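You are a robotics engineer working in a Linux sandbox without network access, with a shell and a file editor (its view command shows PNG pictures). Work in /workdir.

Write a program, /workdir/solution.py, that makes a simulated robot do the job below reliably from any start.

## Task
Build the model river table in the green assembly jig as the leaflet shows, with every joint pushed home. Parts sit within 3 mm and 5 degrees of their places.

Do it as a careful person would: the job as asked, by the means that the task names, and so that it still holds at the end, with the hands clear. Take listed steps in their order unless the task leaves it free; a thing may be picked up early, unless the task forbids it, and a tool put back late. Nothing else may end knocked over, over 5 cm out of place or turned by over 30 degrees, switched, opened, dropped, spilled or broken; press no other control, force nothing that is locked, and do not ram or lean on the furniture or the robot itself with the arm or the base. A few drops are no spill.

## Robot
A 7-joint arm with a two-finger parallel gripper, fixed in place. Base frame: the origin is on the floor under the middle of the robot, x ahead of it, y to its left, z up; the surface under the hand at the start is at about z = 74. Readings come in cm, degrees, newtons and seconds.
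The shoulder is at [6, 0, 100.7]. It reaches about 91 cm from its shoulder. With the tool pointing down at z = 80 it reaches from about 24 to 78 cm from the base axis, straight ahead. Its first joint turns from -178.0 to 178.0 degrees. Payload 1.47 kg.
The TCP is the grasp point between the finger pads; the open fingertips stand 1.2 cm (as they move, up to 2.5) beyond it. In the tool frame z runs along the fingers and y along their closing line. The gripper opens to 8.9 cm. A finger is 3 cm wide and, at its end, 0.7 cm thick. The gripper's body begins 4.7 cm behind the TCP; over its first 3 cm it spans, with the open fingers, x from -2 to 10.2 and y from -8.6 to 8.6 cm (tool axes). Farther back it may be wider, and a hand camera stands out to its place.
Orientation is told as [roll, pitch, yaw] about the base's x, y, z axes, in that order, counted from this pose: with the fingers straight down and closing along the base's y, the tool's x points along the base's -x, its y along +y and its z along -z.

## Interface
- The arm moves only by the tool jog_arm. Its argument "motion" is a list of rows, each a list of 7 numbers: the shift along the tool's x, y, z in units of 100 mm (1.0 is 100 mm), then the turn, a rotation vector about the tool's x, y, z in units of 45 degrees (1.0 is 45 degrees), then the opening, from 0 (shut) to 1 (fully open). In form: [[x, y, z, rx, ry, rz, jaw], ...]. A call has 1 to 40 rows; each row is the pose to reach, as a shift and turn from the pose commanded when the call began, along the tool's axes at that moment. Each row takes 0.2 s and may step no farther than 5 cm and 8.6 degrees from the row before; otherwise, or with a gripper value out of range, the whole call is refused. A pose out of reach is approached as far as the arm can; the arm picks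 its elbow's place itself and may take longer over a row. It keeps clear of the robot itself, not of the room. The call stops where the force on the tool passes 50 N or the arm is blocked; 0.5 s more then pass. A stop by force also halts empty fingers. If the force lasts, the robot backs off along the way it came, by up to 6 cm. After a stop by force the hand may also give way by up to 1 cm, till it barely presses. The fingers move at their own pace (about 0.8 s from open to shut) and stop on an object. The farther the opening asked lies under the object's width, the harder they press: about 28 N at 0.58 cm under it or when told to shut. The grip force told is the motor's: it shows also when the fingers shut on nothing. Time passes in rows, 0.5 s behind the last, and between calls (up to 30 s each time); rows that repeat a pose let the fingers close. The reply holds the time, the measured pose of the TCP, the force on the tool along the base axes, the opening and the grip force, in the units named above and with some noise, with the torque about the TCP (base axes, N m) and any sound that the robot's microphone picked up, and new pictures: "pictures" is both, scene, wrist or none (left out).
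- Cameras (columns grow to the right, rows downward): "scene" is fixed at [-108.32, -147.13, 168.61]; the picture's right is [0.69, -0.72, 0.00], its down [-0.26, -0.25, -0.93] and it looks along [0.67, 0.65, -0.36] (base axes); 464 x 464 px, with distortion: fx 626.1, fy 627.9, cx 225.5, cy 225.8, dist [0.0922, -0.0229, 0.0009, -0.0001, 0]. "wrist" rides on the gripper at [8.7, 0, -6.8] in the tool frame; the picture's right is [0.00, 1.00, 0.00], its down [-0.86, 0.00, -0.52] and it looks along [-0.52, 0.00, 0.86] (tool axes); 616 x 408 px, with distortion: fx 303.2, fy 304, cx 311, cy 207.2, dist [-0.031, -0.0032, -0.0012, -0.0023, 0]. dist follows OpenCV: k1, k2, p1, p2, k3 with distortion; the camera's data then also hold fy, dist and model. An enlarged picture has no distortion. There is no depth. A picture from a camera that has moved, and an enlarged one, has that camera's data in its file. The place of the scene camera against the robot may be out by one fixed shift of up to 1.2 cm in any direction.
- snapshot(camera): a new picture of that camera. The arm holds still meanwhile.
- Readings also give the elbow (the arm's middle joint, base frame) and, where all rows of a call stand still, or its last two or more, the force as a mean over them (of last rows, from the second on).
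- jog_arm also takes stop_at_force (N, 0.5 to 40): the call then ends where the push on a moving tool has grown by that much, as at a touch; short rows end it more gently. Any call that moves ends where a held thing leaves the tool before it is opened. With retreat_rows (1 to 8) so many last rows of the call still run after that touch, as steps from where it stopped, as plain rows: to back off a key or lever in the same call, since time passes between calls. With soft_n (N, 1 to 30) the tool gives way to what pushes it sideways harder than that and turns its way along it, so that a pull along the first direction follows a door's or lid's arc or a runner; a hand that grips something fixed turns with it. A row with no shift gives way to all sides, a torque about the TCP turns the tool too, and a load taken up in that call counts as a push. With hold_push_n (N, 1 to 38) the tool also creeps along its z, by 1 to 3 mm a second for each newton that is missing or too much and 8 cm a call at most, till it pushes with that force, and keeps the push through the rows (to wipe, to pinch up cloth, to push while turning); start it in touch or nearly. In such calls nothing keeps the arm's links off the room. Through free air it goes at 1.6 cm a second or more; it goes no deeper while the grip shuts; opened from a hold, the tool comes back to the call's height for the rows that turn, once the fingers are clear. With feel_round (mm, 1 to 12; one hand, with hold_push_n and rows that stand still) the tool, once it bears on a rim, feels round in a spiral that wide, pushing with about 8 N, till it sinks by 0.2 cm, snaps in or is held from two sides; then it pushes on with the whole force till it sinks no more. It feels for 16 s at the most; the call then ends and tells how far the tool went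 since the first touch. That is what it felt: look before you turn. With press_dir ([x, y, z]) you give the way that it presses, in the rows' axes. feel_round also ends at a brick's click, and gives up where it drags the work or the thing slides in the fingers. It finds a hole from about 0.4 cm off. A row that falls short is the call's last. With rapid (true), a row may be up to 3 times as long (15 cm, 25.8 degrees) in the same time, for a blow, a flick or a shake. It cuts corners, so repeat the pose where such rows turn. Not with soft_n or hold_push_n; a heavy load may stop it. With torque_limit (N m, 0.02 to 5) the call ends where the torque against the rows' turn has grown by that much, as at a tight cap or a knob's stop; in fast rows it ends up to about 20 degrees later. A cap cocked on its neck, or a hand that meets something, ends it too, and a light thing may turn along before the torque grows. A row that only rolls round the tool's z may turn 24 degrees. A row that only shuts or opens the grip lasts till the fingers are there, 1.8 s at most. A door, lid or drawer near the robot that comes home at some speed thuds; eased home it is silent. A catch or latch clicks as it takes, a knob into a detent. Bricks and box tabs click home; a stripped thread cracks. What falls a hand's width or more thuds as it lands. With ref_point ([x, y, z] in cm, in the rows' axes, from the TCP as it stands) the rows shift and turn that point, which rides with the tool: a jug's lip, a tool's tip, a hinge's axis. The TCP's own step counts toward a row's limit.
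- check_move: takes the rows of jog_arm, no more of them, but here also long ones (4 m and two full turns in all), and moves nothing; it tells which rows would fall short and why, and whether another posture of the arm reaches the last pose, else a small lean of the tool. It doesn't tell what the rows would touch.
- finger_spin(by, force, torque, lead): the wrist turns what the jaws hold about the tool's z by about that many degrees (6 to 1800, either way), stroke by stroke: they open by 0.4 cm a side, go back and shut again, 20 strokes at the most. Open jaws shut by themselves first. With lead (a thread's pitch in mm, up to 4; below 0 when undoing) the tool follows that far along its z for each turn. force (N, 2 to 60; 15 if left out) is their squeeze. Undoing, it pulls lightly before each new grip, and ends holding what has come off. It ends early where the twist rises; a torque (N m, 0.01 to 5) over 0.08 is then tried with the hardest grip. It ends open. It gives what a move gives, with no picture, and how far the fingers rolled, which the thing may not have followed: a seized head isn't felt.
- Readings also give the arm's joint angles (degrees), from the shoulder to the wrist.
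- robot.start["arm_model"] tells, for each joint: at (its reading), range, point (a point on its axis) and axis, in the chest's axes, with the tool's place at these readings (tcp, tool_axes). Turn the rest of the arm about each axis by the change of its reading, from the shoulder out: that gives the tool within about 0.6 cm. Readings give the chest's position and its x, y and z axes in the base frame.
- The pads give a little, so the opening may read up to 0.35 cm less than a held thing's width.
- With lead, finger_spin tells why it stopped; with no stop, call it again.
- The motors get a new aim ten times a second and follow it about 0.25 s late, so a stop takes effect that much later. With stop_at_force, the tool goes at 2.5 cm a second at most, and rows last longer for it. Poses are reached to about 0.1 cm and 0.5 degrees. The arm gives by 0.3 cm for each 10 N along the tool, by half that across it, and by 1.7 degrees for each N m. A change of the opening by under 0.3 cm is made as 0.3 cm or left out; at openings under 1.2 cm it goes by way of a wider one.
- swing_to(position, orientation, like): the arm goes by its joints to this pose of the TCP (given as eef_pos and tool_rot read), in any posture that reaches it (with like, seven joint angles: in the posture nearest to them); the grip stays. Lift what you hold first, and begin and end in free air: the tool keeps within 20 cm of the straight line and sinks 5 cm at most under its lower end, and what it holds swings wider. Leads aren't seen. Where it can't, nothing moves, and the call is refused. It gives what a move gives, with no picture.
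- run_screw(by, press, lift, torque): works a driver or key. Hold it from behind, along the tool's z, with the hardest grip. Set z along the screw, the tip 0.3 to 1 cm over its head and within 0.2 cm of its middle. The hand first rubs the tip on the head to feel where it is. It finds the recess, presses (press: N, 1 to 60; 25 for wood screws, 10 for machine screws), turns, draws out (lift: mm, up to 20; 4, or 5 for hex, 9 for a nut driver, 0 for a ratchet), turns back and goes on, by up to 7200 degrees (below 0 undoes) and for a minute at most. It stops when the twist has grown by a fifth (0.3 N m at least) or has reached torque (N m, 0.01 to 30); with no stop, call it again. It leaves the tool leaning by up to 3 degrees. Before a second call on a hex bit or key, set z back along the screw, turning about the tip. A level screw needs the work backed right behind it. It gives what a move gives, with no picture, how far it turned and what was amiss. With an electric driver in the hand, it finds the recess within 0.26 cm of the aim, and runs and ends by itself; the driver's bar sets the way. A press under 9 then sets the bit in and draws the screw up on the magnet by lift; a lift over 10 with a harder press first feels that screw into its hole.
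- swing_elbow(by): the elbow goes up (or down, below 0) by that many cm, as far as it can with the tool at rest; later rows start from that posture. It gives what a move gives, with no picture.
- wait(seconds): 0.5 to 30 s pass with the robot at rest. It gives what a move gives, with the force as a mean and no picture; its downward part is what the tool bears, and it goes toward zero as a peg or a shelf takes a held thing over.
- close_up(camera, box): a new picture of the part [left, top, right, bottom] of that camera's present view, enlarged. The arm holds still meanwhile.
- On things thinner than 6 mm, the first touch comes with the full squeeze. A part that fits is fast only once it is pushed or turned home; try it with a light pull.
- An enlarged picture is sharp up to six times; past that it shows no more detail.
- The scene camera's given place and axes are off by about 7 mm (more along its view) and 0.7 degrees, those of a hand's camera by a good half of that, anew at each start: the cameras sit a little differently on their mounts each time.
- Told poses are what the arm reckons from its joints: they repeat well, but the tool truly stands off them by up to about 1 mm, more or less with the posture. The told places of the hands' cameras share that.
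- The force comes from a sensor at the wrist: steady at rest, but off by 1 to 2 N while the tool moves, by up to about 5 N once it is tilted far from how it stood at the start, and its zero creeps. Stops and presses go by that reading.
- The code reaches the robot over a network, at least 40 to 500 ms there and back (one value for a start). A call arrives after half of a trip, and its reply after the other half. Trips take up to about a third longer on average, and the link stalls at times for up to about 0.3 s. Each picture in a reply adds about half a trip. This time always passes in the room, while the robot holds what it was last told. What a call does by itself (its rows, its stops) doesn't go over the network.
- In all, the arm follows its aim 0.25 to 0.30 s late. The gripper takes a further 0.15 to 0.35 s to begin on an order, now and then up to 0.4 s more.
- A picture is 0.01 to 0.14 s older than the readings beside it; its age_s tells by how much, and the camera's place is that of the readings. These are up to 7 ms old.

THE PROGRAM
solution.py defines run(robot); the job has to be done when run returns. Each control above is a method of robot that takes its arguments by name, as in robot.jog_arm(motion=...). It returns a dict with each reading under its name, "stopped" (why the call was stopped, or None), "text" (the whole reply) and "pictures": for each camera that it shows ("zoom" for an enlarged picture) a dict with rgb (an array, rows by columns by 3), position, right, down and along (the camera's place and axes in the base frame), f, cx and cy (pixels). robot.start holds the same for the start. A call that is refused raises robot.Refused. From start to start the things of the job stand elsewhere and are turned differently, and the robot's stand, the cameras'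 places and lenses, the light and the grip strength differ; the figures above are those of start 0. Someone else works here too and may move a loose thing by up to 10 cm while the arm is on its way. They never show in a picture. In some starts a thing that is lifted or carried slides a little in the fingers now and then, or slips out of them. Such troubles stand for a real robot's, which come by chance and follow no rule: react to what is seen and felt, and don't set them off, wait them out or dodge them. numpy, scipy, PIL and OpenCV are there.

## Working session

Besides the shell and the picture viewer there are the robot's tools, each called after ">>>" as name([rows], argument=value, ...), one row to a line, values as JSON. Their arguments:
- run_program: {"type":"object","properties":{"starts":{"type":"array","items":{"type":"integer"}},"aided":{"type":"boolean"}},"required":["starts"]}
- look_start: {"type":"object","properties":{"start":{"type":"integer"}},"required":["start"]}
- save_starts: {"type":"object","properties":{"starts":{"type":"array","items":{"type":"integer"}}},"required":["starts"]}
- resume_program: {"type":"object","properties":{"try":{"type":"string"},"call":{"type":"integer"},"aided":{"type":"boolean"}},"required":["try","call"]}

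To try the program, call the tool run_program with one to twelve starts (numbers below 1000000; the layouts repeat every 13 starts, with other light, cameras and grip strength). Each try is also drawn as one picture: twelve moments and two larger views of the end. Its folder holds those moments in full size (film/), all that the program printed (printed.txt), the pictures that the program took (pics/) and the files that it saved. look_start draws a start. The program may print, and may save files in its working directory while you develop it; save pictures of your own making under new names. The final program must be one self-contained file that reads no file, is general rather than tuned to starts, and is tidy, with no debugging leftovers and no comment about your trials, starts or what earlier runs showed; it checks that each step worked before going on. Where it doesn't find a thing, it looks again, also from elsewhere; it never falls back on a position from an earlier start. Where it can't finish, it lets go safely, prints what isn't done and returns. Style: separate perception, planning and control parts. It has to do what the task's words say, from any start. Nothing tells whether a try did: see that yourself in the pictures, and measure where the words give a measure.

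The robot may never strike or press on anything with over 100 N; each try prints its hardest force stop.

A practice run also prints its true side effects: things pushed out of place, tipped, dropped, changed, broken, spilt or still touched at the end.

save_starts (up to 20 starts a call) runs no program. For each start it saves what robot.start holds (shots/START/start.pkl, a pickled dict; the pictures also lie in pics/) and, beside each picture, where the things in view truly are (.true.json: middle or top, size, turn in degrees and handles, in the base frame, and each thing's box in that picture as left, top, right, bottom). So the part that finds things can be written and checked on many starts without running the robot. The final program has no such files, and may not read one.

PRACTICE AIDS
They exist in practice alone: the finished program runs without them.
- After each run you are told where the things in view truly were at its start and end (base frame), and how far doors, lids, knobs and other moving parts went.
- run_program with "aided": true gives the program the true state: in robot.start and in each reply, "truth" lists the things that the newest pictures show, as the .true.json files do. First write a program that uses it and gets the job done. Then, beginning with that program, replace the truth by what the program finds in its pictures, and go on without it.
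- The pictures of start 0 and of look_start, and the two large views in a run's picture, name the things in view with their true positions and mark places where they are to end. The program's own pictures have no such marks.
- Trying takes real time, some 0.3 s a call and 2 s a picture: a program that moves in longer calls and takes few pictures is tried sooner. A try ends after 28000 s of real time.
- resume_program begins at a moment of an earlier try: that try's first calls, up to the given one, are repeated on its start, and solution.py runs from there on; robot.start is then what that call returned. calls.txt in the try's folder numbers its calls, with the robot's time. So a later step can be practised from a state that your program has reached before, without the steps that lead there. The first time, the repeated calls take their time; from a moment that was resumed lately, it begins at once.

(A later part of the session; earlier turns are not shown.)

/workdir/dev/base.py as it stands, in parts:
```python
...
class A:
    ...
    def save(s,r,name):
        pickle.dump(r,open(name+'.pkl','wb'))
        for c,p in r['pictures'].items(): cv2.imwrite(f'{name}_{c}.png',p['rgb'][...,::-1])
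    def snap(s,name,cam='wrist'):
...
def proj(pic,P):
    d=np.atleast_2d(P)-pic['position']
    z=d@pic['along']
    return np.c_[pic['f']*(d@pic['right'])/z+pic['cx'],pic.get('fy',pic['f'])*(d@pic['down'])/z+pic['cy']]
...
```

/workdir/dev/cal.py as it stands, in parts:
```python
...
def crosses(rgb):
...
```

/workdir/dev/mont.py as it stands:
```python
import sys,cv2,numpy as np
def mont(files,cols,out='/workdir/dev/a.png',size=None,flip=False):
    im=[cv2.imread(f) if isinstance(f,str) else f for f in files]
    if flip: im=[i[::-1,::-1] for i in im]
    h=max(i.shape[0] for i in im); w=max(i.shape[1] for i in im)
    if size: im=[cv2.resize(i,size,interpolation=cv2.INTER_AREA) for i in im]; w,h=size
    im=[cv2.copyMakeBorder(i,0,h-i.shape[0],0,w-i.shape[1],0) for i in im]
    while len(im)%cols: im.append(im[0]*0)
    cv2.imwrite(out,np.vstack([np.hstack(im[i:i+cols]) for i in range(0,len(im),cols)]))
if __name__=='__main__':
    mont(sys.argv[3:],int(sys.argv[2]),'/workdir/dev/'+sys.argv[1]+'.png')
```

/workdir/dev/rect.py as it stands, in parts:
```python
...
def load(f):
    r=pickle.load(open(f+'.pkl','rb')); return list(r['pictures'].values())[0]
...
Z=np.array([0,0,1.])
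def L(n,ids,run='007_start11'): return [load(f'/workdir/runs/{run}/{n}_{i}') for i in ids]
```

View /workdir/dev/a.png

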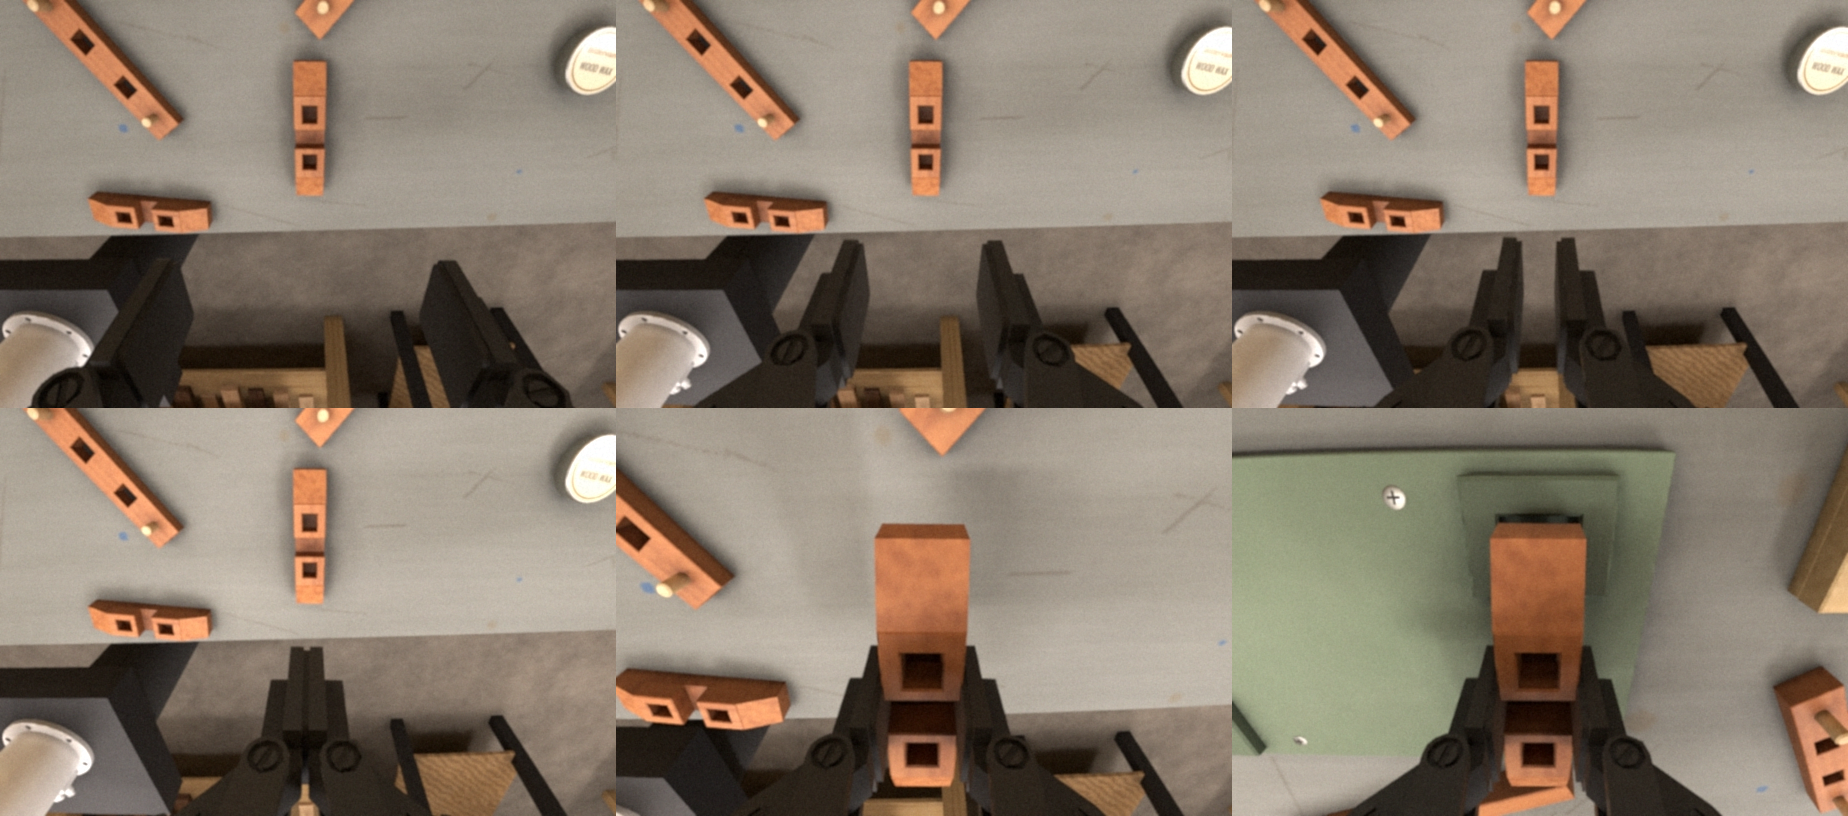

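```bash
mkdir -p /workdir/src; cd /workdir/src; cat > 00_head.py <<'E'
"""Builds the model river table in the green jig, in the order of the leaflet.

Lengths are in cm, angles in degrees, forces in N; a pose is a 4 x 4 matrix.
Parts: geometry, models, perception, planning, control, and the job itself.
"""
import itertools
from dataclasses import dataclass

import cv2
import numpy as np
from scipy import ndimage
from scipy.interpolate import CubicSpline
from scipy.optimize import least_squares
from scipy.spatial import ConvexHull
from scipy.spatial.transform import Rotation


class Trouble(Exception):
    """A step did not work out."""


# ======================================================================================
# Geometry
# ======================================================================================

def make_pose(position=(0, 0, 0), rotation=None):
    pose = np.eye(4)
    pose[:3, 3] = position
    if rotation is not None:
        pose[:3, :3] = rotation
    return pose


def shift(x=0.0, y=0.0, z=0.0):
    return make_pose((x, y, z))


def turn(x=0.0, y=0.0, z=0.0):
    """The pose turned by this rotation vector."""
    return make_pose(rotation=cv2.Rodrigues(np.radians([x, y, z], dtype=float))[0])


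def invert(pose):
    return make_pose(-pose[:3, :3].T @ pose[:3, 3], pose[:3, :3].T)


def carry(pose, points):
    return np.asarray(points, float) @ pose[:3, :3].T + pose[:3, 3]


def rotation_vector(pose):
    return Rotation.from_matrix(pose[:3, :3]).as_rotvec(degrees=True)


def twist_of(pose):
    """Shift and rotation vector of a pose, as six numbers."""
    return np.r_[pose[:3, 3], rotation_vector(pose)]


def pose_of(twist):
    return shift(*twist[:3]) @ turn(*twist[3:])


def difference(first, second):
    """Distance and angle between two poses."""
    twist = twist_of(invert(first) @ second)
    return np.linalg.norm(twist[:3]), np.linalg.norm(twist[3:])


def heading(vector):
    return np.degrees(np.arctan2(vector[1], vector[0]))


def wrap(angle):
    return (angle + 180.0) % 360.0 - 180.0


def unit(vectors):
    return vectors / (np.linalg.norm(vectors, axis=-1, keepdims=True) + 1e-12)


def box_corners(low, high):
    return np.array(list(itertools.product(*zip(low, high))), float)


class Boxes:
    """A set of oriented boxes."""

    def __init__(self, centres, axes, halves):
        self.centres = np.reshape(centres, (-1, 3))
        self.axes = np.reshape(axes, (-1, 3, 3))
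        self.halves = np.reshape(halves, (-1, 3))

    @classmethod
    def spanning(cls, spans):
        """Upright boxes, each given by two opposite corners."""
        spans = np.reshape(np.array(spans, float), (-1, 2, 3))
        return cls(spans.mean(1), np.tile(np.eye(3), (len(spans), 1, 1)), np.abs(spans[:, 1] - spans[:, 0]) / 2)

    @classmethod
    def joined(cls, sets):
        sets = list(sets) or [cls.spanning([])]
        return cls(*(np.concatenate([getattr(s, name) for s in sets]) for name in ("centres", "axes", "halves")))

    def at(self, pose):
        return Boxes(carry(pose, self.centres), pose[:3, :3] @ self.axes, self.halves)

    def grown(self, margin):
        return Boxes(self.centres, self.axes, self.halves + margin)

    def corners(self):
        signs = box_corners((-1, -1, -1), (1, 1, 1))
        return (self.centres[:, None] + np.einsum("nij,nkj->nki", self.axes, signs * self.halves[:, None])).reshape(-1, 3)

    def gap_to(self, other, far=6.0):
        """The least gap between the two sets along a separating axis; below 0 they overlap."""
        apart = other.centres[None] - self.centres[:, None]
        radii = np.linalg.norm(self.halves, axis=1)[:, None] + np.linalg.norm(other.halves, axis=1)
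        i, j = np.nonzero(np.linalg.norm(apart, axis=2) - radii < far)
        if not len(i):
            return far
        a, b = self.axes[i].transpose(0, 2, 1), other.axes[j].transpose(0, 2, 1)
        crossed = np.cross(a[:, :, None], b[:, None]).reshape(-1, 9, 3)
        axes = np.concatenate([a, b, unit(crossed)], axis=1)
        reach = (np.abs(axes @ self.axes[i]) @ self.halves[i][:, :, None]
                 + np.abs(axes @ other.axes[j]) @ other.halves[j][:, :, None])
        gaps = (np.abs(axes @ apart[i, j][:, :, None]) - reach)[..., 0]
        gaps[:, 6:][np.linalg.norm(crossed, axis=2) < 1e-3] = -np.inf
        return min(far, gaps.max(1).min())

    def hide(self, eye, points):
        """Which of the points lie behind or in a box, seen from the eye."""
        hidden = np.zeros(len(points), bool)
        for centre, axes, half in zip(self.centres, self.axes, self.halves):
            start, ray = (eye - centre) @ axes, (points - eye) @ axes + 1e-9
            first, second = (-half - start) / ray, (half - start) / ray
            enter, leave = np.minimum(first, second).max(1), np.maximum(first, second).min(1)
            hidden |= (enter < leave) & (enter < 1) & (enter > 0)
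        return hidden


E
cat > 10_models.py <<'E'
# ======================================================================================
# Models: the parts, the jig and the hand. A part's x runs along it, z up from its foot.
# ======================================================================================

class Shape:
    """A solid made of convex pieces, with sample points on its sharp edges."""

    def __init__(self, pieces, spans, circles=(), spacing=0.2):
        hulls = [ConvexHull(piece) for piece in pieces]
        self.pieces = [hull.points[hull.vertices] for hull in hulls]
        self.planes = [np.unique(hull.equations.round(7), axis=0) for hull in hulls]
        self.boxes = Boxes.spanning(spans)
        self.vertices = np.concatenate(self.pieces)
        self.centre = (self.vertices.min(0) + self.vertices.max(0)) / 2
        self.size = np.ptp(self.vertices, axis=0)
        self.spacing = spacing
        points, tangents = self._sharp(*self._sample_edges(hulls))
        for centre, radius in circles:
            angles = np.linspace(0, 2 * np.pi, 24, endpoint=False)
            spokes = np.c_[np.cos(angles), np.sin(angles), 0 * angles]
            points = np.r_[points, centre + radius * spokes]
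            tangents = np.r_[tangents, np.cross([0, 0, 1], spokes)]
        self.points, self.tangents = points, tangents

    def _sample_edges(self, hulls):
        points, tangents = [], []
        for hull in hulls:
            for face, neighbours in enumerate(hull.neighbors):
                for corner, other in enumerate(neighbours):
                    if other < face or hull.equations[face, :3] @ hull.equations[other, :3] > 0.95:
                        continue
                    start, end = hull.points[np.delete(hull.simplices[face], corner)]
                    count = int(round(np.linalg.norm(end - start) / self.spacing))
                    for k in range(count):
                        points.append(start + (end - start) * (k + 0.5) / count)
                        tangents.append(unit(end - start))
        return np.array(points), np.array(tangents)

    def _sharp(self, points, tangents):
        """Leaves out the seams between pieces, where the solid fills half or all of a small ring."""
        first = unit(np.cross(tangents, [0.31, 0.53, 0.79]))
        second = np.cross(tangents, first)
        angles = np.linspace(0, 2 * np.pi, 72, endpoint=False)[:, None]
        ring = points[:, None] + 0.01 * (np.cos(angles) * first[:, None] + np.sin(angles) * second[:, None])
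        inside = np.zeros(ring.shape[:2], bool)
        for piece, planes in zip(self.pieces, self.planes):
            near = ((points > piece.min(0) - 0.02) & (points < piece.max(0) + 0.02)).all(1)
            inside[near] |= (ring[near] @ planes[:, :3].T + planes[:, 3] < 1e-6).all(2)
        filled = inside.mean(1)
        keep = (np.abs(filled - 0.5) > 0.05) & (filled < 0.95)
        _, distinct = np.unique(points[keep].round(3), axis=0, return_index=True)
        return points[keep][distinct], tangents[keep][distinct]

    def hide(self, eye, points):
        """Which of the points the solid hides from the eye; both in the shape's own frame."""
        hidden = np.zeros(len(points), bool)
        rays = eye - points
        least = 0.012 / np.linalg.norm(rays, axis=1)
        for planes in self.planes:
            rate = rays @ planes[:, :3].T + 1e-12
            when = -(points @ planes[:, :3].T + planes[:, 3] + 1e-3) / rate
            enter = np.where(rate < 0, when, 0.0).max(1)
            leave = np.where(rate > 0, when, 1.0).min(1)
            hidden |= leave - np.maximum(enter, 0.0) > least
        return hidden


def strip(left, right, low, high, left_top=None, right_top=None, chamfer=0.0):
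    """Convex pieces between two lines in plan; the top lines, if given, make a chamfer."""
    levels = [(left, low), (right, low), (left, high - chamfer), (right, high - chamfer),
              (left if left_top is None else left_top, high), (right if right_top is None else right_top, high)]
    return [np.array([[*line[k], z] for line, z in levels for k in (i, i + 1)]) for i in range(len(left) - 1)]


def rectangle(x0, x1, half, inset=0.0):
    x0, x1, half = x0 + inset, x1 - inset, half - inset
    return [(x0, -half), (x1, -half), (x1, half), (x0, half), (x0, -half)]


def block(x0, x1, half, low, high, chamfer=0.0):
    levels = ((0.0, low), (0.0, high - chamfer), (chamfer, high))
    return [np.array([[x, y, z] for inset, z in levels for x, y in rectangle(x0, x1, half, inset)])]


def frame(outer, hole, low, high, chamfer=0.0, open_end=False):
    """A block with a rectangular hole; an open end, towards -x, is left without a chamfer."""
    top = rectangle(outer[0] - chamfer * open_end, *outer[1:], chamfer)
    return strip(rectangle(*outer), rectangle(*hole), low, high, top, rectangle(*hole, -chamfer), chamfer)


def plate(profile, half):
    return [np.array([[x, y, z] for x, z in profile for y in (-half, half)])]


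def peg(x, radius, low, high):
    angles = np.linspace(0, 2 * np.pi, 24, endpoint=False)
    return [np.array([[x + radius * np.cos(a), radius * np.sin(a), z] for a in angles for z in (low, high)])]


def mirrored(pieces, axis=0):
    flip = np.where(np.arange(3) == axis, -1, 1)
    return list(pieces) + [np.array(piece) * flip for piece in pieces]


TRESTLE = 9.5                   # from the jig's middle to each foot, leg and bearer
MORTISE = (1.37, 2.83, 0.63)
DOWEL = 5.2
JIG_PLATE = 0.9
JIG_SCREWS = np.array([[x, y, 0.1] for x in (-4.5, 4.5) for y in (-6.6, 6.6)])
RIVER_BANK = CubicSpline(np.arange(-15, 15.1, 1.5),
                         [2.74, 2.70, 2.40, 1.93, 1.47, 1.12, 0.99, 1.11, 1.43, 1.82, 2.17,
                          2.40, 2.49, 2.46, 2.39, 2.30, 2.19, 2.07, 1.91, 1.68, 1.40])
BANK_STEPS = np.linspace(-15, 15, 41)
BANK_SPANS = np.linspace(-15, 15, 21)


def foot_shape():
    half = (plate([(3.6, 1.2), (6, 1.2), (6, 1.6), (3.6, 2.54)], 1.3)
            + frame((0.83, 3.6, 1.3), MORTISE, 1.2, 2.6, 0.06))
    return Shape(block(-6, 6, 1.3, 0, 1.2) + mirrored(half),
                 [[(-6, -1.3, 0), (6, 1.3, 1.6)], [(-4.8, -1.3, 1.6), (4.8, 1.3, 2.6)]])


def rail_shape():
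    pieces = block(-12, 12, 0.8, 0.7, 2.05, 0.06) + block(-8.15, 8.15, 0.8, 0, 0.7)
    return Shape(pieces + mirrored(block(10.85, 12, 0.8, 0, 0.7)), [[(-12, -0.8, 0), (12, 0.8, 2.05)]])


def leg_shape():
    half = (block(1.4, 2.8, 0.6, 0, 1.35) + block(0.83, 2.8, 0.6, 4.3, 9.85) + block(1.4, 2.8, 0.6, 9.85, 11.35, 0.08)
            + plate([(2.8, 5.4), (4.7, 9.1), (4.7, 9.85), (2.8, 9.85)], 0.6))
    spans = [[(0.83, -0.6, 4.3), (2.8, 0.6, 9.85)], [(2.8, -0.6, 6.2), (4.7, 0.6, 9.85)],
             [(1.4, -0.6, 9.85), (2.8, 0.6, 11.35)]]
    return Shape(block(-2.8, 2.8, 0.6, 1.35, 4.3) + mirrored(half),
                 [[(-2.8, -0.6, 0), (2.8, 0.6, 4.3)]] + mirrored(spans))


def stretcher_shape():
    end = frame((8.87, 13.5, 0.8), (10.05, 11.53, 0.39), 0, 2.2)
    return Shape(block(-8.87, 8.87, 1.2, 0, 2.2, 0.06) + mirrored(end),
                 [[(-8.87, -1.2, 0), (8.87, 1.2, 2.2)], [(-13.5, -0.8, 0), (13.5, 0.8, 2.2)]])


def wedge_shape():
    return Shape(plate([(-0.5, 0), (0.5, 0), (0.85, 5.2), (-0.85, 5.2)], 0.35),
                 [[(-0.85, -0.35, 0), (0.85, 0.35, 5.2)]], spacing=0.1)


def bearer_shape():
    half = frame((0, 6.8, 1.3), MORTISE, 0, 1.6, 0.06, open_end=True) + peg(DOWEL, 0.39, 1.6, 3.1)
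    rims = [((x, 0, z), radius) for x in (-DOWEL, DOWEL) for z, radius in ((3.1, 0.4), (3.2, 0.3))]
    pegs = mirrored([[(DOWEL - 0.4, -0.4, 1.6), (DOWEL + 0.4, 0.4, 3.2)]])
    return Shape(mirrored(half), [[(-6.8, -1.3, 0), (6.8, 1.3, 1.6)]] + pegs, rims)


def bank_spans(lower, upper):
    return [[(a, min(lower(a), lower(b)), 0), (b, max(upper(a), upper(b)), 1.6)]
            for a, b in zip(BANK_SPANS, BANK_SPANS[1:])]


def walnut_shape():
    """Its origin lies midway between its two holes."""
    def live_edge(x):
        return RIVER_BANK(x) + 0.05 - DOWEL
    straight, live = np.c_[BANK_STEPS, np.full(len(BANK_STEPS), 2.2)], np.c_[BANK_STEPS, live_edge(BANK_STEPS)]
    pieces = strip(straight, live, 0, 1.6, None, live + [0, 0.12], 0.12)
    holes = [((x, 0, 1.6), 0.44) for x in (-TRESTLE, TRESTLE)]
    return Shape(pieces, bank_spans(live_edge, lambda x: 2.2), holes, spacing=0.25)


def river_shape():
    pieces = strip(np.c_[BANK_STEPS, RIVER_BANK(BANK_STEPS)], np.c_[BANK_STEPS, -RIVER_BANK(-BANK_STEPS)], 0, 1.6)
    return Shape(pieces, bank_spans(lambda x: -RIVER_BANK(-x), RIVER_BANK), spacing=0.25)


def jig_shape():
    """Its origin lies in the middle of the plate's top."""
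    def wall(half, start, end):
        return [(TRESTLE - half, start), (TRESTLE - half, end), (TRESTLE + half, end), (TRESTLE + half, start)]
    pocket = strip(wall(2.55, 3, 7.25), wall(1.35, 3, 6.05), 0, 0.6, wall(2.43, 3.12, 7.13), wall(1.47, 3.12, 6.17), 0.12)
    walls = mirrored(mirrored([[(TRESTLE - 2.55, 3, 0), (TRESTLE + 2.55, 7.25, 0.6)]]), 1)
    return Shape(block(-14, 14, 8, -JIG_PLATE, 0) + mirrored(mirrored(pocket), 1),
                 [[(-14, -8, -JIG_PLATE), (14, 8, 0)]] + walls, spacing=0.3)


def holder_shape():
    return Shape(block(-10, 10, 4, 0, 2), [[(-10, -4, 0), (10, 4, 2)]], spacing=0.3)


E
cat > 20_vision.py <<'E'
# ======================================================================================
# Perception
# ======================================================================================

class Shot:
    """One picture of the hand camera. `told` is its reported pose, `mount_error` the correction."""

    def __init__(self, picture, mount_error, blockers=None):
        u, _, vt = np.linalg.svd(np.c_[picture["right"], picture["down"], picture["along"]])
        self.told = make_pose(picture["position"], u @ vt)
        self.pose = self.told @ mount_error
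        self.rgb = np.asarray(picture["rgb"])
        self.focal = np.array([picture["f"], picture.get("fy", picture["f"])], float)
        self.middle = np.array([picture["cx"], picture["cy"]], float)
        self.distortion = picture.get("dist")
        self.blockers = blockers or Boxes.spanning([])
        self._blurred = {}

    @property
    def eye(self):
        return self.pose[:3, 3]

    def project(self, points):
        """Pixel coordinates and depths of points."""
        local = (points - self.eye) @ self.pose[:3, :3]
        depth = np.maximum(local[..., 2], 1e-3)
        x, y = np.clip(local[..., 0] / depth, -1.6, 1.6), np.clip(local[..., 1] / depth, -1.6, 1.6)
        if self.distortion is not None:
            k1, k2, p1, p2, k3 = self.distortion
            r2 = x * x + y * y
            gain = 1 + r2 * (k1 + r2 * (k2 + r2 * k3))
            x, y = (x * gain + 2 * p1 * x * y + p2 * (r2 + 2 * x * x),
                    y * gain + p1 * (r2 + 2 * y * y) + 2 * p2 * x * y)
        return np.stack([x, y], axis=-1) * self.focal + self.middle, depth

    def covers(self, pixels, border=3):
        height, width = self.rgb.shape[:2]
        return ((pixels > border) & (pixels < [width - 1 - border, height - 1 - border])).all(-1)

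    def sees(self, points):
        seen = self.covers(self.project(points)[0])
        seen[seen] = ~self.blockers.hide(self.eye, points[seen])
        return seen

    def log_image(self, blur):
        blur = round(blur * 2) / 2
        if blur not in self._blurred:
            self._blurred[blur] = cv2.GaussianBlur(np.log(self.rgb.astype(np.float32) + 25), (0, 0), blur)
        return self._blurred[blur]


def sample(image, pixels):
    """Bilinear values of an image at an array of pixel coordinates."""
    grid = pixels.reshape(len(pixels), -1, 2).astype(np.float32)
    values = cv2.remap(image, grid, None, cv2.INTER_LINEAR, borderMode=cv2.BORDER_REPLICATE)
    return values.reshape(pixels.shape[:-1] + image.shape[2:])


@dataclass
class EdgeMatches:
    """For each model edge point, the nearest steps in the picture across that edge."""
    points: np.ndarray
    offsets: np.ndarray         # cm, at the point's distance
    strengths: np.ndarray       # 0 to 1
    slopes: np.ndarray          # change of the offset with the six numbers of the pose
    pixel: np.ndarray           # cm per pixel


def match_edges(shape, pose, shot, visible, reach):
    points, tangents = shape.points[visible], shape.tangents[visible]
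    pixels, depth = shot.project(carry(pose, points))
    ahead = shot.project(carry(pose, points + 0.01 * tangents))[0] - pixels
    pixel = depth / shot.focal[0]
    along = unit(ahead)
    across = along[:, ::-1] * [1, -1]
    step = np.maximum(0.7, reach / pixel / 16)
    image = shot.log_image(max(1.0, 0.8 * np.median(step)))
    grid = (pixels[:, None, None] + step[:, None, None, None]
            * (np.arange(-18, 19)[:, None, None] * across[:, None, None] + 1.5 * np.arange(-2, 3)[:, None] * along[:, None, None]))
    values = sample(image, grid)
    profile = values.mean(2)
    rise = np.linalg.norm(profile[:, 2:] - profile[:, :-2], axis=2)
    drift = np.linalg.norm(values[:, 1:-1, 4] - values[:, 1:-1, 0], axis=2) / 3
    before, here, after = rise[:, :-2], rise[:, 1:-1], rise[:, 2:]
    contrast = np.maximum(here - 1.5 * drift[:, 1:-1] - 0.012, 0)
    strength = contrast / (contrast + 0.05) * (here >= before) * (here > after) * shot.covers(grid[:, 2:-2, 2], 1)
    place = np.arange(-16, 17) + np.clip(0.5 * (after - before) / (2 * here - before - after + 1e-9), -0.5, 0.5)
    best = np.argsort(-strength, axis=1)[:, :5]
    slopes = np.empty((len(points), 6))
    for k, nudge in enumerate(np.eye(6) * 0.01):
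        moved = shot.project(carry(pose @ pose_of(nudge), points))[0]
        slopes[:, k] = ((moved - pixels) * across).sum(1) * pixel / 0.01
    usable = np.linalg.norm(ahead, axis=1) * pixel > 0.003
    offsets = np.take_along_axis(place, best, 1) * (step * pixel)[:, None]
    return EdgeMatches(points[usable], offsets[usable], np.take_along_axis(strength, best, 1)[usable],
                       slopes[usable], pixel[usable])


@dataclass
class Fit:
    pose: np.ndarray
    support: float = 0.0        # the share of the visible edges that the pictures show
    seen: float = 0.0           # cm of visible edge
    spread: np.ndarray = None   # standard deviations of the six numbers of the pose


def visible_edges(shape, pose, shot, occluders):
    world = carry(pose, shape.points)
    visible = shot.sees(world)
    for other, other_pose in [(shape, pose)] + list(occluders):
        back = invert(other_pose)
        visible[visible] = ~other.hide(carry(back, shot.eye), carry(back, world[visible]))
    return visible


def fit_pose(shape, guess, shots, leeway, reach, occluders=()):
    """Lays the shape's edges on those of the pictures.

    `leeway` gives how far each of the six numbers of the pose, in the shape's axes and about
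    its centre, may be off; `reach` how far an edge may lie from where the guess puts it.
    """
    pose, centre = guess, shift(*shape.centre)
    to_centre = np.eye(6)
    to_centre[:3, 3:] = np.radians(np.cross(np.eye(3), shape.centre)).T
    prior = to_centre.T @ np.diag(1 / np.square(leeway)) @ to_centre
    reaches = [reach]
    while reaches[-1] > 0.15:
        reaches.append(reaches[-1] / 2.5)
    for level in reaches + [0.08]:
        found = []
        for shot in shots:
            visible = visible_edges(shape, pose, shot, occluders)
            if visible.sum() >= 8:
                found.append(match_edges(shape, pose, shot, visible, level))
        if not found:
            return Fit(guess, spread=np.array(leeway, float))
        offsets, strengths, slopes, pixel = (np.concatenate([getattr(m, name) for m in found])
                                             for name in ("offsets", "strengths", "slopes", "pixel"))
        strayed = np.linalg.solve(to_centre, twist_of(invert(guess @ centre) @ pose @ centre))
        trust = shape.spacing / (0.012 ** 2 + (0.3 * pixel) ** 2)
        change = np.zeros(6)
        for width in np.geomspace(0.6 * level, 0.18 * level, 12):
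            errors = offsets - (slopes @ change)[:, None]
            likely = strengths * np.exp(-0.5 * errors ** 2 / (width ** 2 + (0.6 * pixel[:, None]) ** 2))
            likely /= likely.sum(1, keepdims=True) + 0.15
            normal = slopes.T @ (slopes * (trust * likely.sum(1))[:, None]) + prior
            change += np.linalg.solve(normal, slopes.T @ (trust * (likely * errors).sum(1)) - prior @ (strayed + change))
        pose = pose @ pose_of(change)
    close = np.abs(offsets - (slopes @ change)[:, None]) < np.maximum(0.03, 0.9 * pixel[:, None])
    support = np.minimum((strengths * close).max(1) / 0.4, 1).mean()
    spread = np.sqrt(np.diag(to_centre @ np.linalg.inv(normal) @ to_centre.T))
    return Fit(pose, support, len(pixel) * shape.spacing, spread)


E
cd ../dev; cat > lib.py <<'E'
import glob,sys,pickle,time
sys.path.insert(0,'/workdir/dev')
exec(''.join(open(f).read() for f in sorted(glob.glob('/workdir/src/[0-9]*.py'))))
from mont import mont
np.set_printoptions(precision=3,suppress=True,linewidth=160)
X11=pose_of([0.189,0.375,-0.101,0.3,-0.11,-0.222])
def pk(f): return list(pickle.load(open(f,'rb'))['pictures'].values())[0]
def LS(n,ids,run='007_start11'): return [Shot(pk(f'/workdir/runs/{run}/{n}_{i}.pkl'),X11) for i in ids]
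def draw(shot,items,occ=(),sc=1):
    im=np.ascontiguousarray(cv2.resize(shot.rgb[...,::-1],None,fx=sc,fy=sc,interpolation=cv2.INTER_CUBIC))
    for shape,pose in items:
        v=visible_edges(shape,pose,shot,occ)
        for p in shot.project(carry(pose,shape.points[v]))[0]:
            cv2.circle(im,tuple(int(round(x)) for x in ((p+.5)*sc-.5)*16),12,(255,255,0),-1,cv2.LINE_AA,4)
    return im
def edge_report(shape,pose,shots,occ=(),sym=True):
    rows={}
    for shot in shots:
        v=visible_edges(shape,pose,shot,occ)
        if v.sum()<8: continue
        m=match_edges(shape,pose,shot,v,0.08)
        tan={tuple(p):t for p,t in zip(shape.points,shape.tangents)}
        for p,o,s,sl in zip(m.points,m.offsets,m.strengths,m.slopes):
            t=tan[tuple(p)]; ax=np.argmax(np.abs(t))
            if abs(t[ax])<0.999: key=('slant',)
            else: key=('xyz'[ax],)+tuple(np.round(np.abs(np.delete(p,ax)),2))
            k=np.argmin(np.abs(o)+10*(s<0.2))
            sg=np.sign(p+1e-9)
            if s[k]>0.2 and abs(o[k])<0.12: rows.setdefault(key,[]).append((*(sl[:3]*sg),o[k]))
    for k,r in sorted(rows.items(),key=str):
        r=np.array(r)
        if len(r)>6:
            d=np.linalg.solve(r[:,:3].T@r[:,:3]+0.03*len(r)*np.eye(3),r[:,:3].T@r[:,3])
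            print('   ',k[0],np.array(k[1:]),len(r),d, ' <<<' if np.abs(d).max()>0.015 else '')
E
cat > t1.py <<'E'
from lib import *
t=time.time()
S=dict(foot=foot_shape(),rail=rail_shape(),leg=leg_shape(),st=stretcher_shape(),wedge=wedge_shape(),bear=bearer_shape(),wal=walnut_shape(),riv=river_shape(),jig=jig_shape(),hold=holder_shape())
print(time.time()-t,{k:len(s.points) for k,s in S.items()})
def P(x,y,z,a): return shift(x,y,z)@turn(z=a)
hold=(S['hold'],P(57.3,-27.3,74,90))
cases=[('foot',P(36.2,-40.1,74,-2),LS('footT',(0,1))+LS('footS',(0,1)),()),
('bear',P(49.4,-45.1,74,-45),LS('bearT',(0,1))+LS('bearS',(0,1)),()),
('rail',P(36.3,3,74,-67),LS('railT',(0,1))+LS('railS',(0,1)),()),
('st',P(27.1,13.6,74,96),LS('strT',(0,1))+LS('strS',(0,1)),()),
('leg',P(57.3,-19.8,74.8,0),LS('legT',(0,))+LS('legS',(0,1)),(hold,)),
('wedge',P(57.3,-30.1,74.8,90),LS('legT',(2,))+LS('wedS',(0,)),(hold,)),
('wal',P(48.3,26.1,74,0),LS('wal0',(0,1,2))+LS('walS',(0,1,2)),()),
('riv',P(48.3,34.7,74,0),LS('riv',(0,1,2))+LS('walS',(3,4,5)),()),
('jig',P(50.8,3.2,74.9,90),LS('jigT',range(4))+LS('j0',range(4),'005_start11')+LS('j1',range(4),'005_start11'),()),
('hold',hold[1],LS('legT',(2,3))+LS('wedS',(0,))+LS('legS',(2,)),())]
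ims=[]
for k,g,shots,occ in cases:
    t=time.time(); f=fit_pose(S[k],g@pose_of([.2,.2,0,0,0,1]),shots,[1,1,.2,1,1,5],0.8,occ)
    print(k,twist_of(f.pose),round(f.support,2),round(f.seen),f.spread,round(time.time()-t,2))
    edge_report(S[k],f.pose,shots,occ)
    ims.append(draw(shots[-1] if k!='jig' else shots[5],[(S[k],f.pose)],occ))
mont(ims,3)
E
python3 t1.py
```

```text
0.3259093761444092 {'foot': 770, 'rail': 892, 'leg': 756, 'st': 1130, 'wedge': 290, 'bear': 990, 'wal': 757, 'riv': 572, 'jig': 1660, 'hold': 404}
foot [ 36.208 -40.111  74.027   0.083   0.108  -2.037] 0.85 292 [0.001 0.002 0.003 0.072 0.048 0.033] 0.15
    slant [] 113 [ 0.     0.01  -0.002] 
    x [0.63 1.2 ] 15 [-0.     0.012  0.001] 
    x [0.63 2.54] 51 [-0.     0.001 -0.006] 
    x [0.69 2.6 ] 77 [-0.     0.015  0.011]  <<<
    x [1.24 2.6 ] 134 [ 0.    -0.004  0.002] 
    x [1.3 0. ] 155 [-0.     0.004 -0.002] 
    x [1.3 1.2] 64 [ 0.     0.008 -0.006] 
    x [1.3  2.54] 107 [-0.     0.012 -0.004] 
    y [0.83 1.2 ] 100 [0.005 0.    0.005] 
    y [0.83 2.54] 104 [-0.005 -0.     0.01 ] 
    y [0.89 2.6 ] 96 [-0.007 -0.    -0.019]  <<<
    y [1.31 2.6 ] 55 [-0.001 -0.     0.004] 
    y [1.37 2.54] 48 [ 0.001 -0.     0.011] 
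    y [2.83 1.2 ] 10 [-0.006 -0.    -0.001] 
    y [2.83 2.54] 24 [ 0.006 -0.     0.005] 
    y [2.89 2.6 ] 28 [-0.009 -0.    -0.   ] 
    y [3.54 2.6 ] 47 [0.004 0.    0.006] 
    y [3.6  2.54] 51 [-0.015 -0.     0.007]  <<<
    y [6.  1.6] 52 [ 0.019 -0.     0.005]  <<<
    z [0.83 1.3 ] 56 [ 0.008 -0.006 -0.   ] 
    z [2.83 0.63] 10 [ 0.01  -0.007  0.   ] 
    z [6.  1.3] 16 [ 0.005  0.019 -0.   ]  <<<
bear [ 49.361 -45.13   73.985  -0.606   0.365 -45.455] 0.72 303 [0.002 0.002 0.003 0.073 0.037 0.024] 0.14
    slant [] 329 [ 0.02   0.015 -0.001]  <<<
    x [0.3 3.2] 8 [-0.    -0.008 -0.001] 
    x [0.4 3.1] 8 [-0.    -0.002  0.005] 
    x [0.63 0.  ] 12 [0.    0.004 0.   ] 
    x [0.63 1.54] 42 [-0.     0.002 -0.008] 
    x [0.69 1.6 ] 64 [-0.    -0.026  0.002]  <<<
    x [1.24 1.6 ] 309 [-0.     0.027 -0.002]  <<<
    x [1.3 0. ] 161 [-0.    -0.008 -0.026]  <<<
    x [1.3  1.54] 239 [0.    0.008 0.009] 
    y [1.31 1.6 ] 40 [0.056 0.    0.002]  <<<
    y [1.37 1.54] 24 [0.012 0.    0.001] 
    y [2.83 0.  ] 10 [ 0.031 -0.     0.003]  <<<
    y [2.83 1.54] 24 [0.018 0.    0.006]  <<<
    y [2.89 1.6 ] 28 [-0.004  0.     0.011] 
    y [6.74 1.6 ] 48 [0.05  0.    0.046]  <<<
    y [6.8  1.54] 52 [0.015 0.    0.045]  <<<
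    z [2.83 0.63] 10 [ 0.037 -0.006  0.   ]  <<<
    z [6.8 1.3] 18 [ 0.048  0.007 -0.   ]  <<<
rail [ 36.128   3.087  73.982  -1.755   1.034 -66.468] 0.74 179 [0.006 0.002 0.003 0.12  0.019 0.014] 0.09
    x [0.74 2.05] 338 [-0.     0.013 -0.002] 
    x [0.8 0. ] 116 [ 0.    -0.042 -0.047]  <<<
    x [0.8 0.7] 51 [ 0.    -0.032 -0.011]  <<<
    x [0.8  1.99] 257 [ 0.    -0.006  0.003] 
    y [10.85  0.  ] 8 [ 0.025 -0.    -0.004]  <<<
    y [11.94  2.05] 14 [ 0.004 -0.     0.013] 
    y [12.    1.99] 15 [-0.02   0.     0.009]  <<<
    z [10.85  0.8 ] 10 [ 0.037 -0.026 -0.   ]  <<<
    z [12.   0.8] 27 [-0.043 -0.027 -0.   ]  <<<
    z [8.15 0.8 ] 7 [-0.004 -0.021 -0.   ]  <<<
st [27.136 13.616 74.071  0.385  0.372 95.765] 0.81 194 [0.004 0.004 0.004 0.093 0.033 0.029] 0.11
    x [0.39 2.2 ] 56 [-0.    -0.013 -0.002] 
    x [0.8 0. ] 88 [-0.     0.003 -0.024]  <<<
    x [0.8 2.2] 184 [-0.    0.01 -0.  ] 
    x [1.14 2.2 ] 151 [-0.     0.018  0.007]  <<<
    x [1.2 0. ] 74 [ 0.    -0.009 -0.002] 
    x [1.2  2.14] 116 [-0.     0.008  0.014] 
    y [10.05  2.2 ] 16 [-0.021 -0.    -0.009]  <<<
    y [11.53  2.2 ] 16 [-0.036 -0.    -0.018]  <<<
    y [13.5  2.2] 32 [ 0.013 -0.     0.008] 
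    y [8.81 2.2 ] 17 [ 0.006 -0.     0.018]  <<<
    y [8.87 2.14] 19 [-0.024  0.     0.036]  <<<
    z [11.53  0.39] 13 [0.013 0.018 0.   ]  <<<
    z [13.5  0.8] 44 [0.013 0.003 0.   ] 
    z [8.87 1.2 ] 40 [ 0.008 -0.001  0.   ] 
leg [ 57.323 -19.782  74.802  -0.035  -0.074   0.182] 0.72 167 [0.002 0.003 0.004 0.047 0.035 0.05 ] 0.1
    slant [] 116 [0.004 0.004 0.008] 
    x [ 0.52 11.35] 48 [0.    0.082 0.045]  <<<
    x [0.6  1.35] 28 [-0.    -0.001 -0.007] 
    x [ 0.6  11.27] 40 [ 0.    -0.002  0.099]  <<<
    x [0.6 4.3] 31 [0.    0.011 0.027]  <<<
    x [0.6  9.85] 96 [ 0.     0.005 -0.008] 
    y [0.83 4.3 ] 21 [ 0.015 -0.     0.004] 
    y [0.83 9.85] 23 [-0.011  0.    -0.012] 
    y [ 1.4  11.27] 24 [-0.006  0.    -0.016]  <<<
    y [1.4  9.85] 23 [ 0.012 -0.     0.008] 
    y [ 1.48 11.35] 20 [-0.03 -0.    0.  ]  <<<
    y [ 2.72 11.35] 18 [0.006 0.    0.069]  <<<
    y [ 2.8  11.27] 20 [-0.008  0.     0.018]  <<<
    y [4.7  9.85] 24 [ 0.021 -0.     0.011]  <<<
    z [0.83 0.6 ] 172 [ 0.012 -0.022  0.   ]  <<<
    z [1.4 0.6] 29 [ 0.017 -0.031  0.   ]  <<<
    z [2.8 0.6] 53 [-0.003 -0.002 -0.   ] 
    z [4.7 0.6] 8 [ 0.002 -0.003 -0.   ] 
wedge [ 57.114 -30.043  74.826   2.063   1.101  89.137] 0.83 22 [0.006 0.033 0.012 0.705 0.183 0.562] 0.04
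    slant [] 121 [-0.016 -0.032  0.001]  <<<
    x [0.35 5.2 ] 68 [-0.    -0.01  -0.001] 
    y [0.85 5.2 ] 26 [0.003 0.    0.013] 
wal [48.331 26.114 73.992 -0.841  0.033  0.035] 0.67 340 [0.003 0.002 0.002 0.04  0.015 0.011] 0.19
    slant [] 756 [-0.011 -0.001  0.003] 
    x [0.44 1.6 ] 8 [ 0.    -0.013 -0.038]  <<<
    x [2.2 1.6] 302 [ 0.     0.013 -0.015] 
    x [2.54 1.6 ] 14 [ 0.002 -0.009  0.002] 
    x [2.66 0.  ] 13 [-0.001 -0.061 -0.063]  <<<
    x [2.66 1.48] 14 [-0.001  0.003  0.065]  <<<
    y [15.   1.6] 82 [ 0.036 -0.    -0.032]  <<<
    z [15.    2.41] 12 [ 0.049 -0.032 -0.   ]  <<<
    z [15.    3.75] 12 [ 0.031 -0.027  0.   ]  <<<
riv [48.325 34.73  73.971  0.168 -0.013 -0.103] 0.81 237 [0.005 0.002 0.002 0.052 0.014 0.013] 0.16
    slant [] 696 [-0.018 -0.008 -0.001]  <<<
    x [1.  1.6] 8 [-0.001 -0.021 -0.006]  <<<
    x [1.01 1.6 ] 8 [-0.001 -0.018 -0.01 ]  <<<
    x [1.02 1.6 ] 8 [-0.001 -0.02  -0.012]  <<<
    x [2.43 1.6 ] 8 [ 0.001  0.019 -0.011]  <<<
    x [2.44 1.6 ] 8 [ 0.001  0.021 -0.01 ]  <<<
    x [2.45 1.6 ] 8 [ 0.001  0.027 -0.013]  <<<
    x [2.46 1.6 ] 8 [ 0.001  0.029 -0.011]  <<<
    x [2.47 1.6 ] 12 [ 0.008  0.025 -0.01 ]  <<<
    x [2.48 1.6 ] 14 [ 0.001  0.029 -0.007]  <<<
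    x [2.49 0.  ] 13 [-0.     0.034  0.006]  <<<
    x [2.49 1.6 ] 29 [ 0.003  0.027 -0.006]  <<<
    x [2.75 1.6 ] 8 [-0.    -0.018 -0.011]  <<<
    y [15.   1.6] 60 [ 0.036  0.    -0.009]  <<<
jig [50.805  3.253 74.959 -0.623 -0.575 90.11 ] 0.42 1120 [0.001 0.001 0.002 0.02  0.015 0.006] 0.37
    slant [] 41 [-0.     0.008  0.069]  <<<
    x [3. 0.] 60 [ 0.     0.003 -0.06 ]  <<<
    x [3.   0.48] 122 [-0.     0.011  0.01 ] 
    x [3.12 0.6 ] 75 [-0.    -0.021  0.043]  <<<
    x [6.05 0.  ] 77 [-0.     0.016 -0.082]  <<<
    x [6.05 0.48] 102 [-0.     0.019 -0.013]  <<<
    x [6.17 0.6 ] 99 [-0.     0.004  0.051]  <<<
    x [7.13 0.6 ] 118 [-0.     0.061 -0.013]  <<<
    x [7.25 0.  ] 34 [ 0.     0.038 -0.013]  <<<
    x [7.25 0.48] 159 [ 0.    -0.009  0.017]  <<<
    x [8. 0.] 306 [ 0.     0.    -0.022]  <<<
    x [8.  0.9] 99 [-0.    -0.011 -0.004] 
    y [10.85  0.  ] 128 [ 0.019 -0.     0.008]  <<<
    y [10.85  0.48] 125 [ 0.039 -0.     0.02 ]  <<<
    y [10.97  0.6 ] 122 [0.008 0.    0.007] 
    y [11.93  0.6 ] 68 [ 0.069 -0.     0.025]  <<<
    y [12.05  0.48] 124 [ 0.042 -0.     0.026]  <<<
    y [14.  0.] 278 [-0.026 -0.    -0.014]  <<<
    y [6.95 0.  ] 186 [-0.019 -0.    -0.013]  <<<
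    y [6.95 0.48] 188 [-0.009 -0.    -0.01 ] 
    y [7.07 0.6 ] 176 [-0.016 -0.    -0.005]  <<<
    y [8.03 0.6 ] 135 [ 0.029 -0.     0.011]  <<<
    y [8.15 0.48] 138 [-0.003  0.    -0.001] 
    z [10.85  3.  ] 22 [0.035 0.003 0.   ]  <<<
    z [10.85  6.05] 11 [ 0.002  0.03  -0.   ]  <<<
    z [12.05  3.  ] 12 [ 0.056 -0.005 -0.   ]  <<<
    z [6.95 3.  ] 11 [-0.041  0.015 -0.   ]  <<<
    z [6.95 7.25] 17 [-0.026  0.062 -0.   ]  <<<
    z [8.15 3.  ] 16 [-0.002  0.001 -0.   ] 
hold [ 57.304 -27.255  74.016  -0.52   -0.227  89.99 ] 0.68 151 [0.005 0.002 0.007 0.128 0.035 0.022] 0.06
    x [4. 2.] 256 [-0.     0.006  0.009] 
    y [10.  2.] 118 [ 0.013  0.    -0.001] 
```

```bash
cd /workdir/dev; cat > t2.py <<'E'
from lib import *
from cal import crosses
obs=[]
for f in sorted(glob.glob('/workdir/runs/006_start11/j*_?.pkl'))+sorted(glob.glob('/workdir/runs/005_start11/j[01]_?.pkl')):
    s=Shot(pk(f),X11)
    W=carry(shift(50.82,3.22,74.9)@turn(z=90),JIG_SCREWS)
    uv=s.project(W)[0]
    for c in crosses(s.rgb):
        d=np.linalg.norm(uv-c,axis=1)
        if d.min()<15: obs.append((s,np.array(c),d.argmin()))
print(len(obs))
def res(x,free):
    E=pose_of(x[:6]); W=carry(shift(50.82,3.22,74.9)@turn(z=90)@pose_of(x[6:12]),JIG_SCREWS*[1+x[12],1+x[13],1]); o=[]
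    for s,c,i in obs:
        s.pose=s.told@E; uv,d=s.project(W[i]); o.append(((uv-s.middle)*(1+x[14])+s.middle+x[15:17]-c)*d/s.focal)
    return np.r_[np.ravel(o),x[12:]*np.where(free,1e-4,1e3)]
for free in ([0,0,0,0,0],[1,1,0,0,0],[0,0,1,0,0],[0,0,0,1,1]):
    r=least_squares(res,np.zeros(17),args=(free,)); print(r.x[:12],r.x[12:]*[100,100,100,1,1],np.sqrt(np.mean(r.fun**2)))
E
python3 t2.py
```

```text
46
[ 0.166  0.374 -0.052  0.3   -0.065 -0.405  0.009  0.008  0.002  0.032  0.037  0.262] [-0.  0. -0.  0. -0.] 0.013470886171088641
[ 0.166  0.378 -0.017  0.309 -0.065 -0.411  0.01   0.01   0.002  0.058  0.041  0.268] [-0.186 -0.098 -0.     0.    -0.   ] 0.013310117038971144
[ 0.17   0.382  0.043  0.318 -0.073 -0.404  0.009  0.008  0.005  0.019  0.043  0.259] [-0.     0.    -0.373  0.    -0.   ] 0.01338021242820418
[ 0.186  0.365 -0.051  0.325 -0.051 -0.373  0.004  0.006  0.001  0.021  0.038  0.221] [-0.     0.    -0.     1.624 -1.212] 0.0113783300058693
```

```bash
cd /workdir/dev; cat > t3.py <<'E'
from lib import *
def reg(a,b):
    # warp b into a
    h,w=a.rgb.shape[:2]; g=np.stack(np.meshgrid(np.arange(w),np.arange(h)),-1).astype(float)
    ray=np.concatenate([(g-a.middle)/a.focal,np.ones((h,w,1))],-1)*25
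    uv,_=b.project(carry(a.pose,ray)); ok=b.covers(uv,6)
    A=a.log_image(2.5).mean(2); B=sample(b.log_image(max(.5,2.5*b.focal[0]/a.focal[0])).mean(2),uv)
    if ok.mean()<.1: return None
    M=np.eye(2,3,dtype=np.float32)
    try: cc,M=cv2.findTransformECC(A,B,M,cv2.MOTION_TRANSLATION,(3,50,1e-5),ok.astype(np.uint8),1)
    except: return None
    return M[:,2],round(cc,3)
for n,k in (('footT',3),('footS',3),('bearT',3),('bearS',3),('legS',3),('railS',3),('strS',3)):
    z=LS(n,range(k)); w=Shot(pk(f'/workdir/runs/007_start11/{n}.pkl'),X11)
    for i in range(k): print(n,i,z[i].focal[0],z[i].middle,'vs wide',reg(z[i],w),'vs last',reg(z[i],z[-1]) if i<k-1 else '',twist_of(invert(w.told)@z[i].told))
E
python3 t3.py
```

```text
footT 0 1427.5 [107.  197.5] vs wide (array([-1.206, -1.367], dtype=float32), 0.786) vs last (array([-0.065, -0.241], dtype=float32), 0.93) [-0.     0.001 -0.01  -0.023  0.006  0.   ]
footT 1 1434.1 [499.4 211.7] vs wide (array([ 0.27 , -0.518], dtype=float32), 0.784) vs last (array([0.59 , 0.183], dtype=float32), 0.897) [-0.     0.002 -0.02  -0.029  0.006  0.003]
footT 2 843.4 [304.2 204.8] vs wide (array([-0.468, -0.522], dtype=float32), 0.816) vs last  [ 0.01   0.002 -0.02  -0.038  0.006  0.003]
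footS 0 1428.5 [111.9 198.6] vs wide (array([-1.401, -0.995], dtype=float32), 0.966) vs last (array([-0.321,  0.4  ], dtype=float32), 0.924) [ 0.01  -0.003  0.028  0.029 -0.016 -0.008]
footS 1 1433.2 [503.1 208.5] vs wide (array([-0.866, -2.038], dtype=float32), 0.991) vs last (array([-0.263, -0.563], dtype=float32), 0.982) [ 0.02   0.003  0.036  0.041 -0.021 -0.003]
footS 2 843.4 [306.4 204.3] vs wide (array([-0.392, -0.89 ], dtype=float32), 0.954) vs last  [ 0.02   0.01   0.044  0.045 -0.024  0.008]
bearT 0 1433.2 [533.7 208.5] vs wide (array([0.233, 0.053], dtype=float32), 0.958) vs last (array([0.324, 0.529], dtype=float32), 0.853) [ 0.007  0.007  0.001 -0.     0.009  0.009]
bearT 1 1426.6 [ 76.9 208.8] vs wide (array([ 1.786, -0.774], dtype=float32), 0.975) vs last (array([0.043, 0.016], dtype=float32), 0.994) [-0.014 -0.003  0.03   0.005 -0.021 -0.007]
bearT 2 771.9 [305.6 207. ] vs wide (array([ 0.435, -0.131], dtype=float32), 0.816) vs last  [-0.014 -0.003  0.03   0.002 -0.021 -0.015]
bearS 0 1432.3 [539.  202.3] vs wide (array([-1.8  , -0.878], dtype=float32), 0.989) vs last (array([-0.075, -0.138], dtype=float32), 0.994) [ 0.     0.     0.     0.008 -0.005  0.003]
bearS 1 1426.6 [ 81.8 202.4] vs wide (array([-1.291, -0.339], dtype=float32), 0.957) vs last (array([-0.4 ,  0.25], dtype=float32), 0.958) [ 0.007 -0.003  0.012  0.014 -0.009  0.   ]
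bearS 2 771.9 [308.5 203.2] vs wide (array([-0.649, -0.4  ], dtype=float32), 0.939) vs last  [ 0.007 -0.003  0.012  0.021 -0.009  0.   ]
legS 0 1238.4 [306.   60.5] vs wide (array([-1.457, -1.389], dtype=float32), 0.788) vs last (array([-0.071,  0.326], dtype=float32), 0.991) [-0.     0.009 -0.005  0.013  0.002 -0.001]
legS 1 1241.2 [306.  329.3] vs wide (array([-1.076, -0.655], dtype=float32), 0.96) vs last (array([-0.126,  0.038], dtype=float32), 0.981) [-0.     0.009 -0.005  0.013  0.012  0.002]
legS 2 772.2 [306.1 204. ] vs wide (array([-0.828, -0.779], dtype=float32), 0.983) vs last  [-0.     0.017 -0.01   0.018  0.024  0.002]
railS 0 1423.8 [802.  204.2] vs wide (array([-2.071, -0.419], dtype=float32), 0.946) vs last (array([-1.081, -0.016], dtype=float32), 0.994) [ 0.004 -0.005 -0.008  0.022 -0.    -0.002]
railS 1 1408.1 [-186.1  207. ] vs wide (array([-1.642, -1.707], dtype=float32), 0.992) vs last (array([-1.153, -0.465], dtype=float32), 0.951) [ 0.004 -0.005 -0.008  0.027 -0.    -0.001]
railS 2 524.4 [306.1 205.2] vs wide (array([-0.31 , -0.075], dtype=float32), 0.988) vs last  [ 0.004 -0.013 -0.002  0.029 -0.003 -0.001]
strS 0 1399.9 [-269.   203.6] vs wide (array([-1.336,  0.548], dtype=float32), 0.989) vs last (array([-0.652,  1.208], dtype=float32), 0.995) [ 0.02   0.001  0.002  0.011 -0.011 -0.005]
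strS 1 1418.2 [883.4 206. ] vs wide (array([-3.715,  0.   ], dtype=float32), 0.989) vs last (array([-1.677,  0.62 ], dtype=float32), 0.995) [ 0.03   0.002  0.002  0.02  -0.021 -0.008]
strS 2 481.4 [305.4 204.9] vs wide (array([-0.562, -0.256], dtype=float32), 0.99) vs last  [ 0.03   0.01  -0.004  0.032 -0.025 -0.01 ]
```

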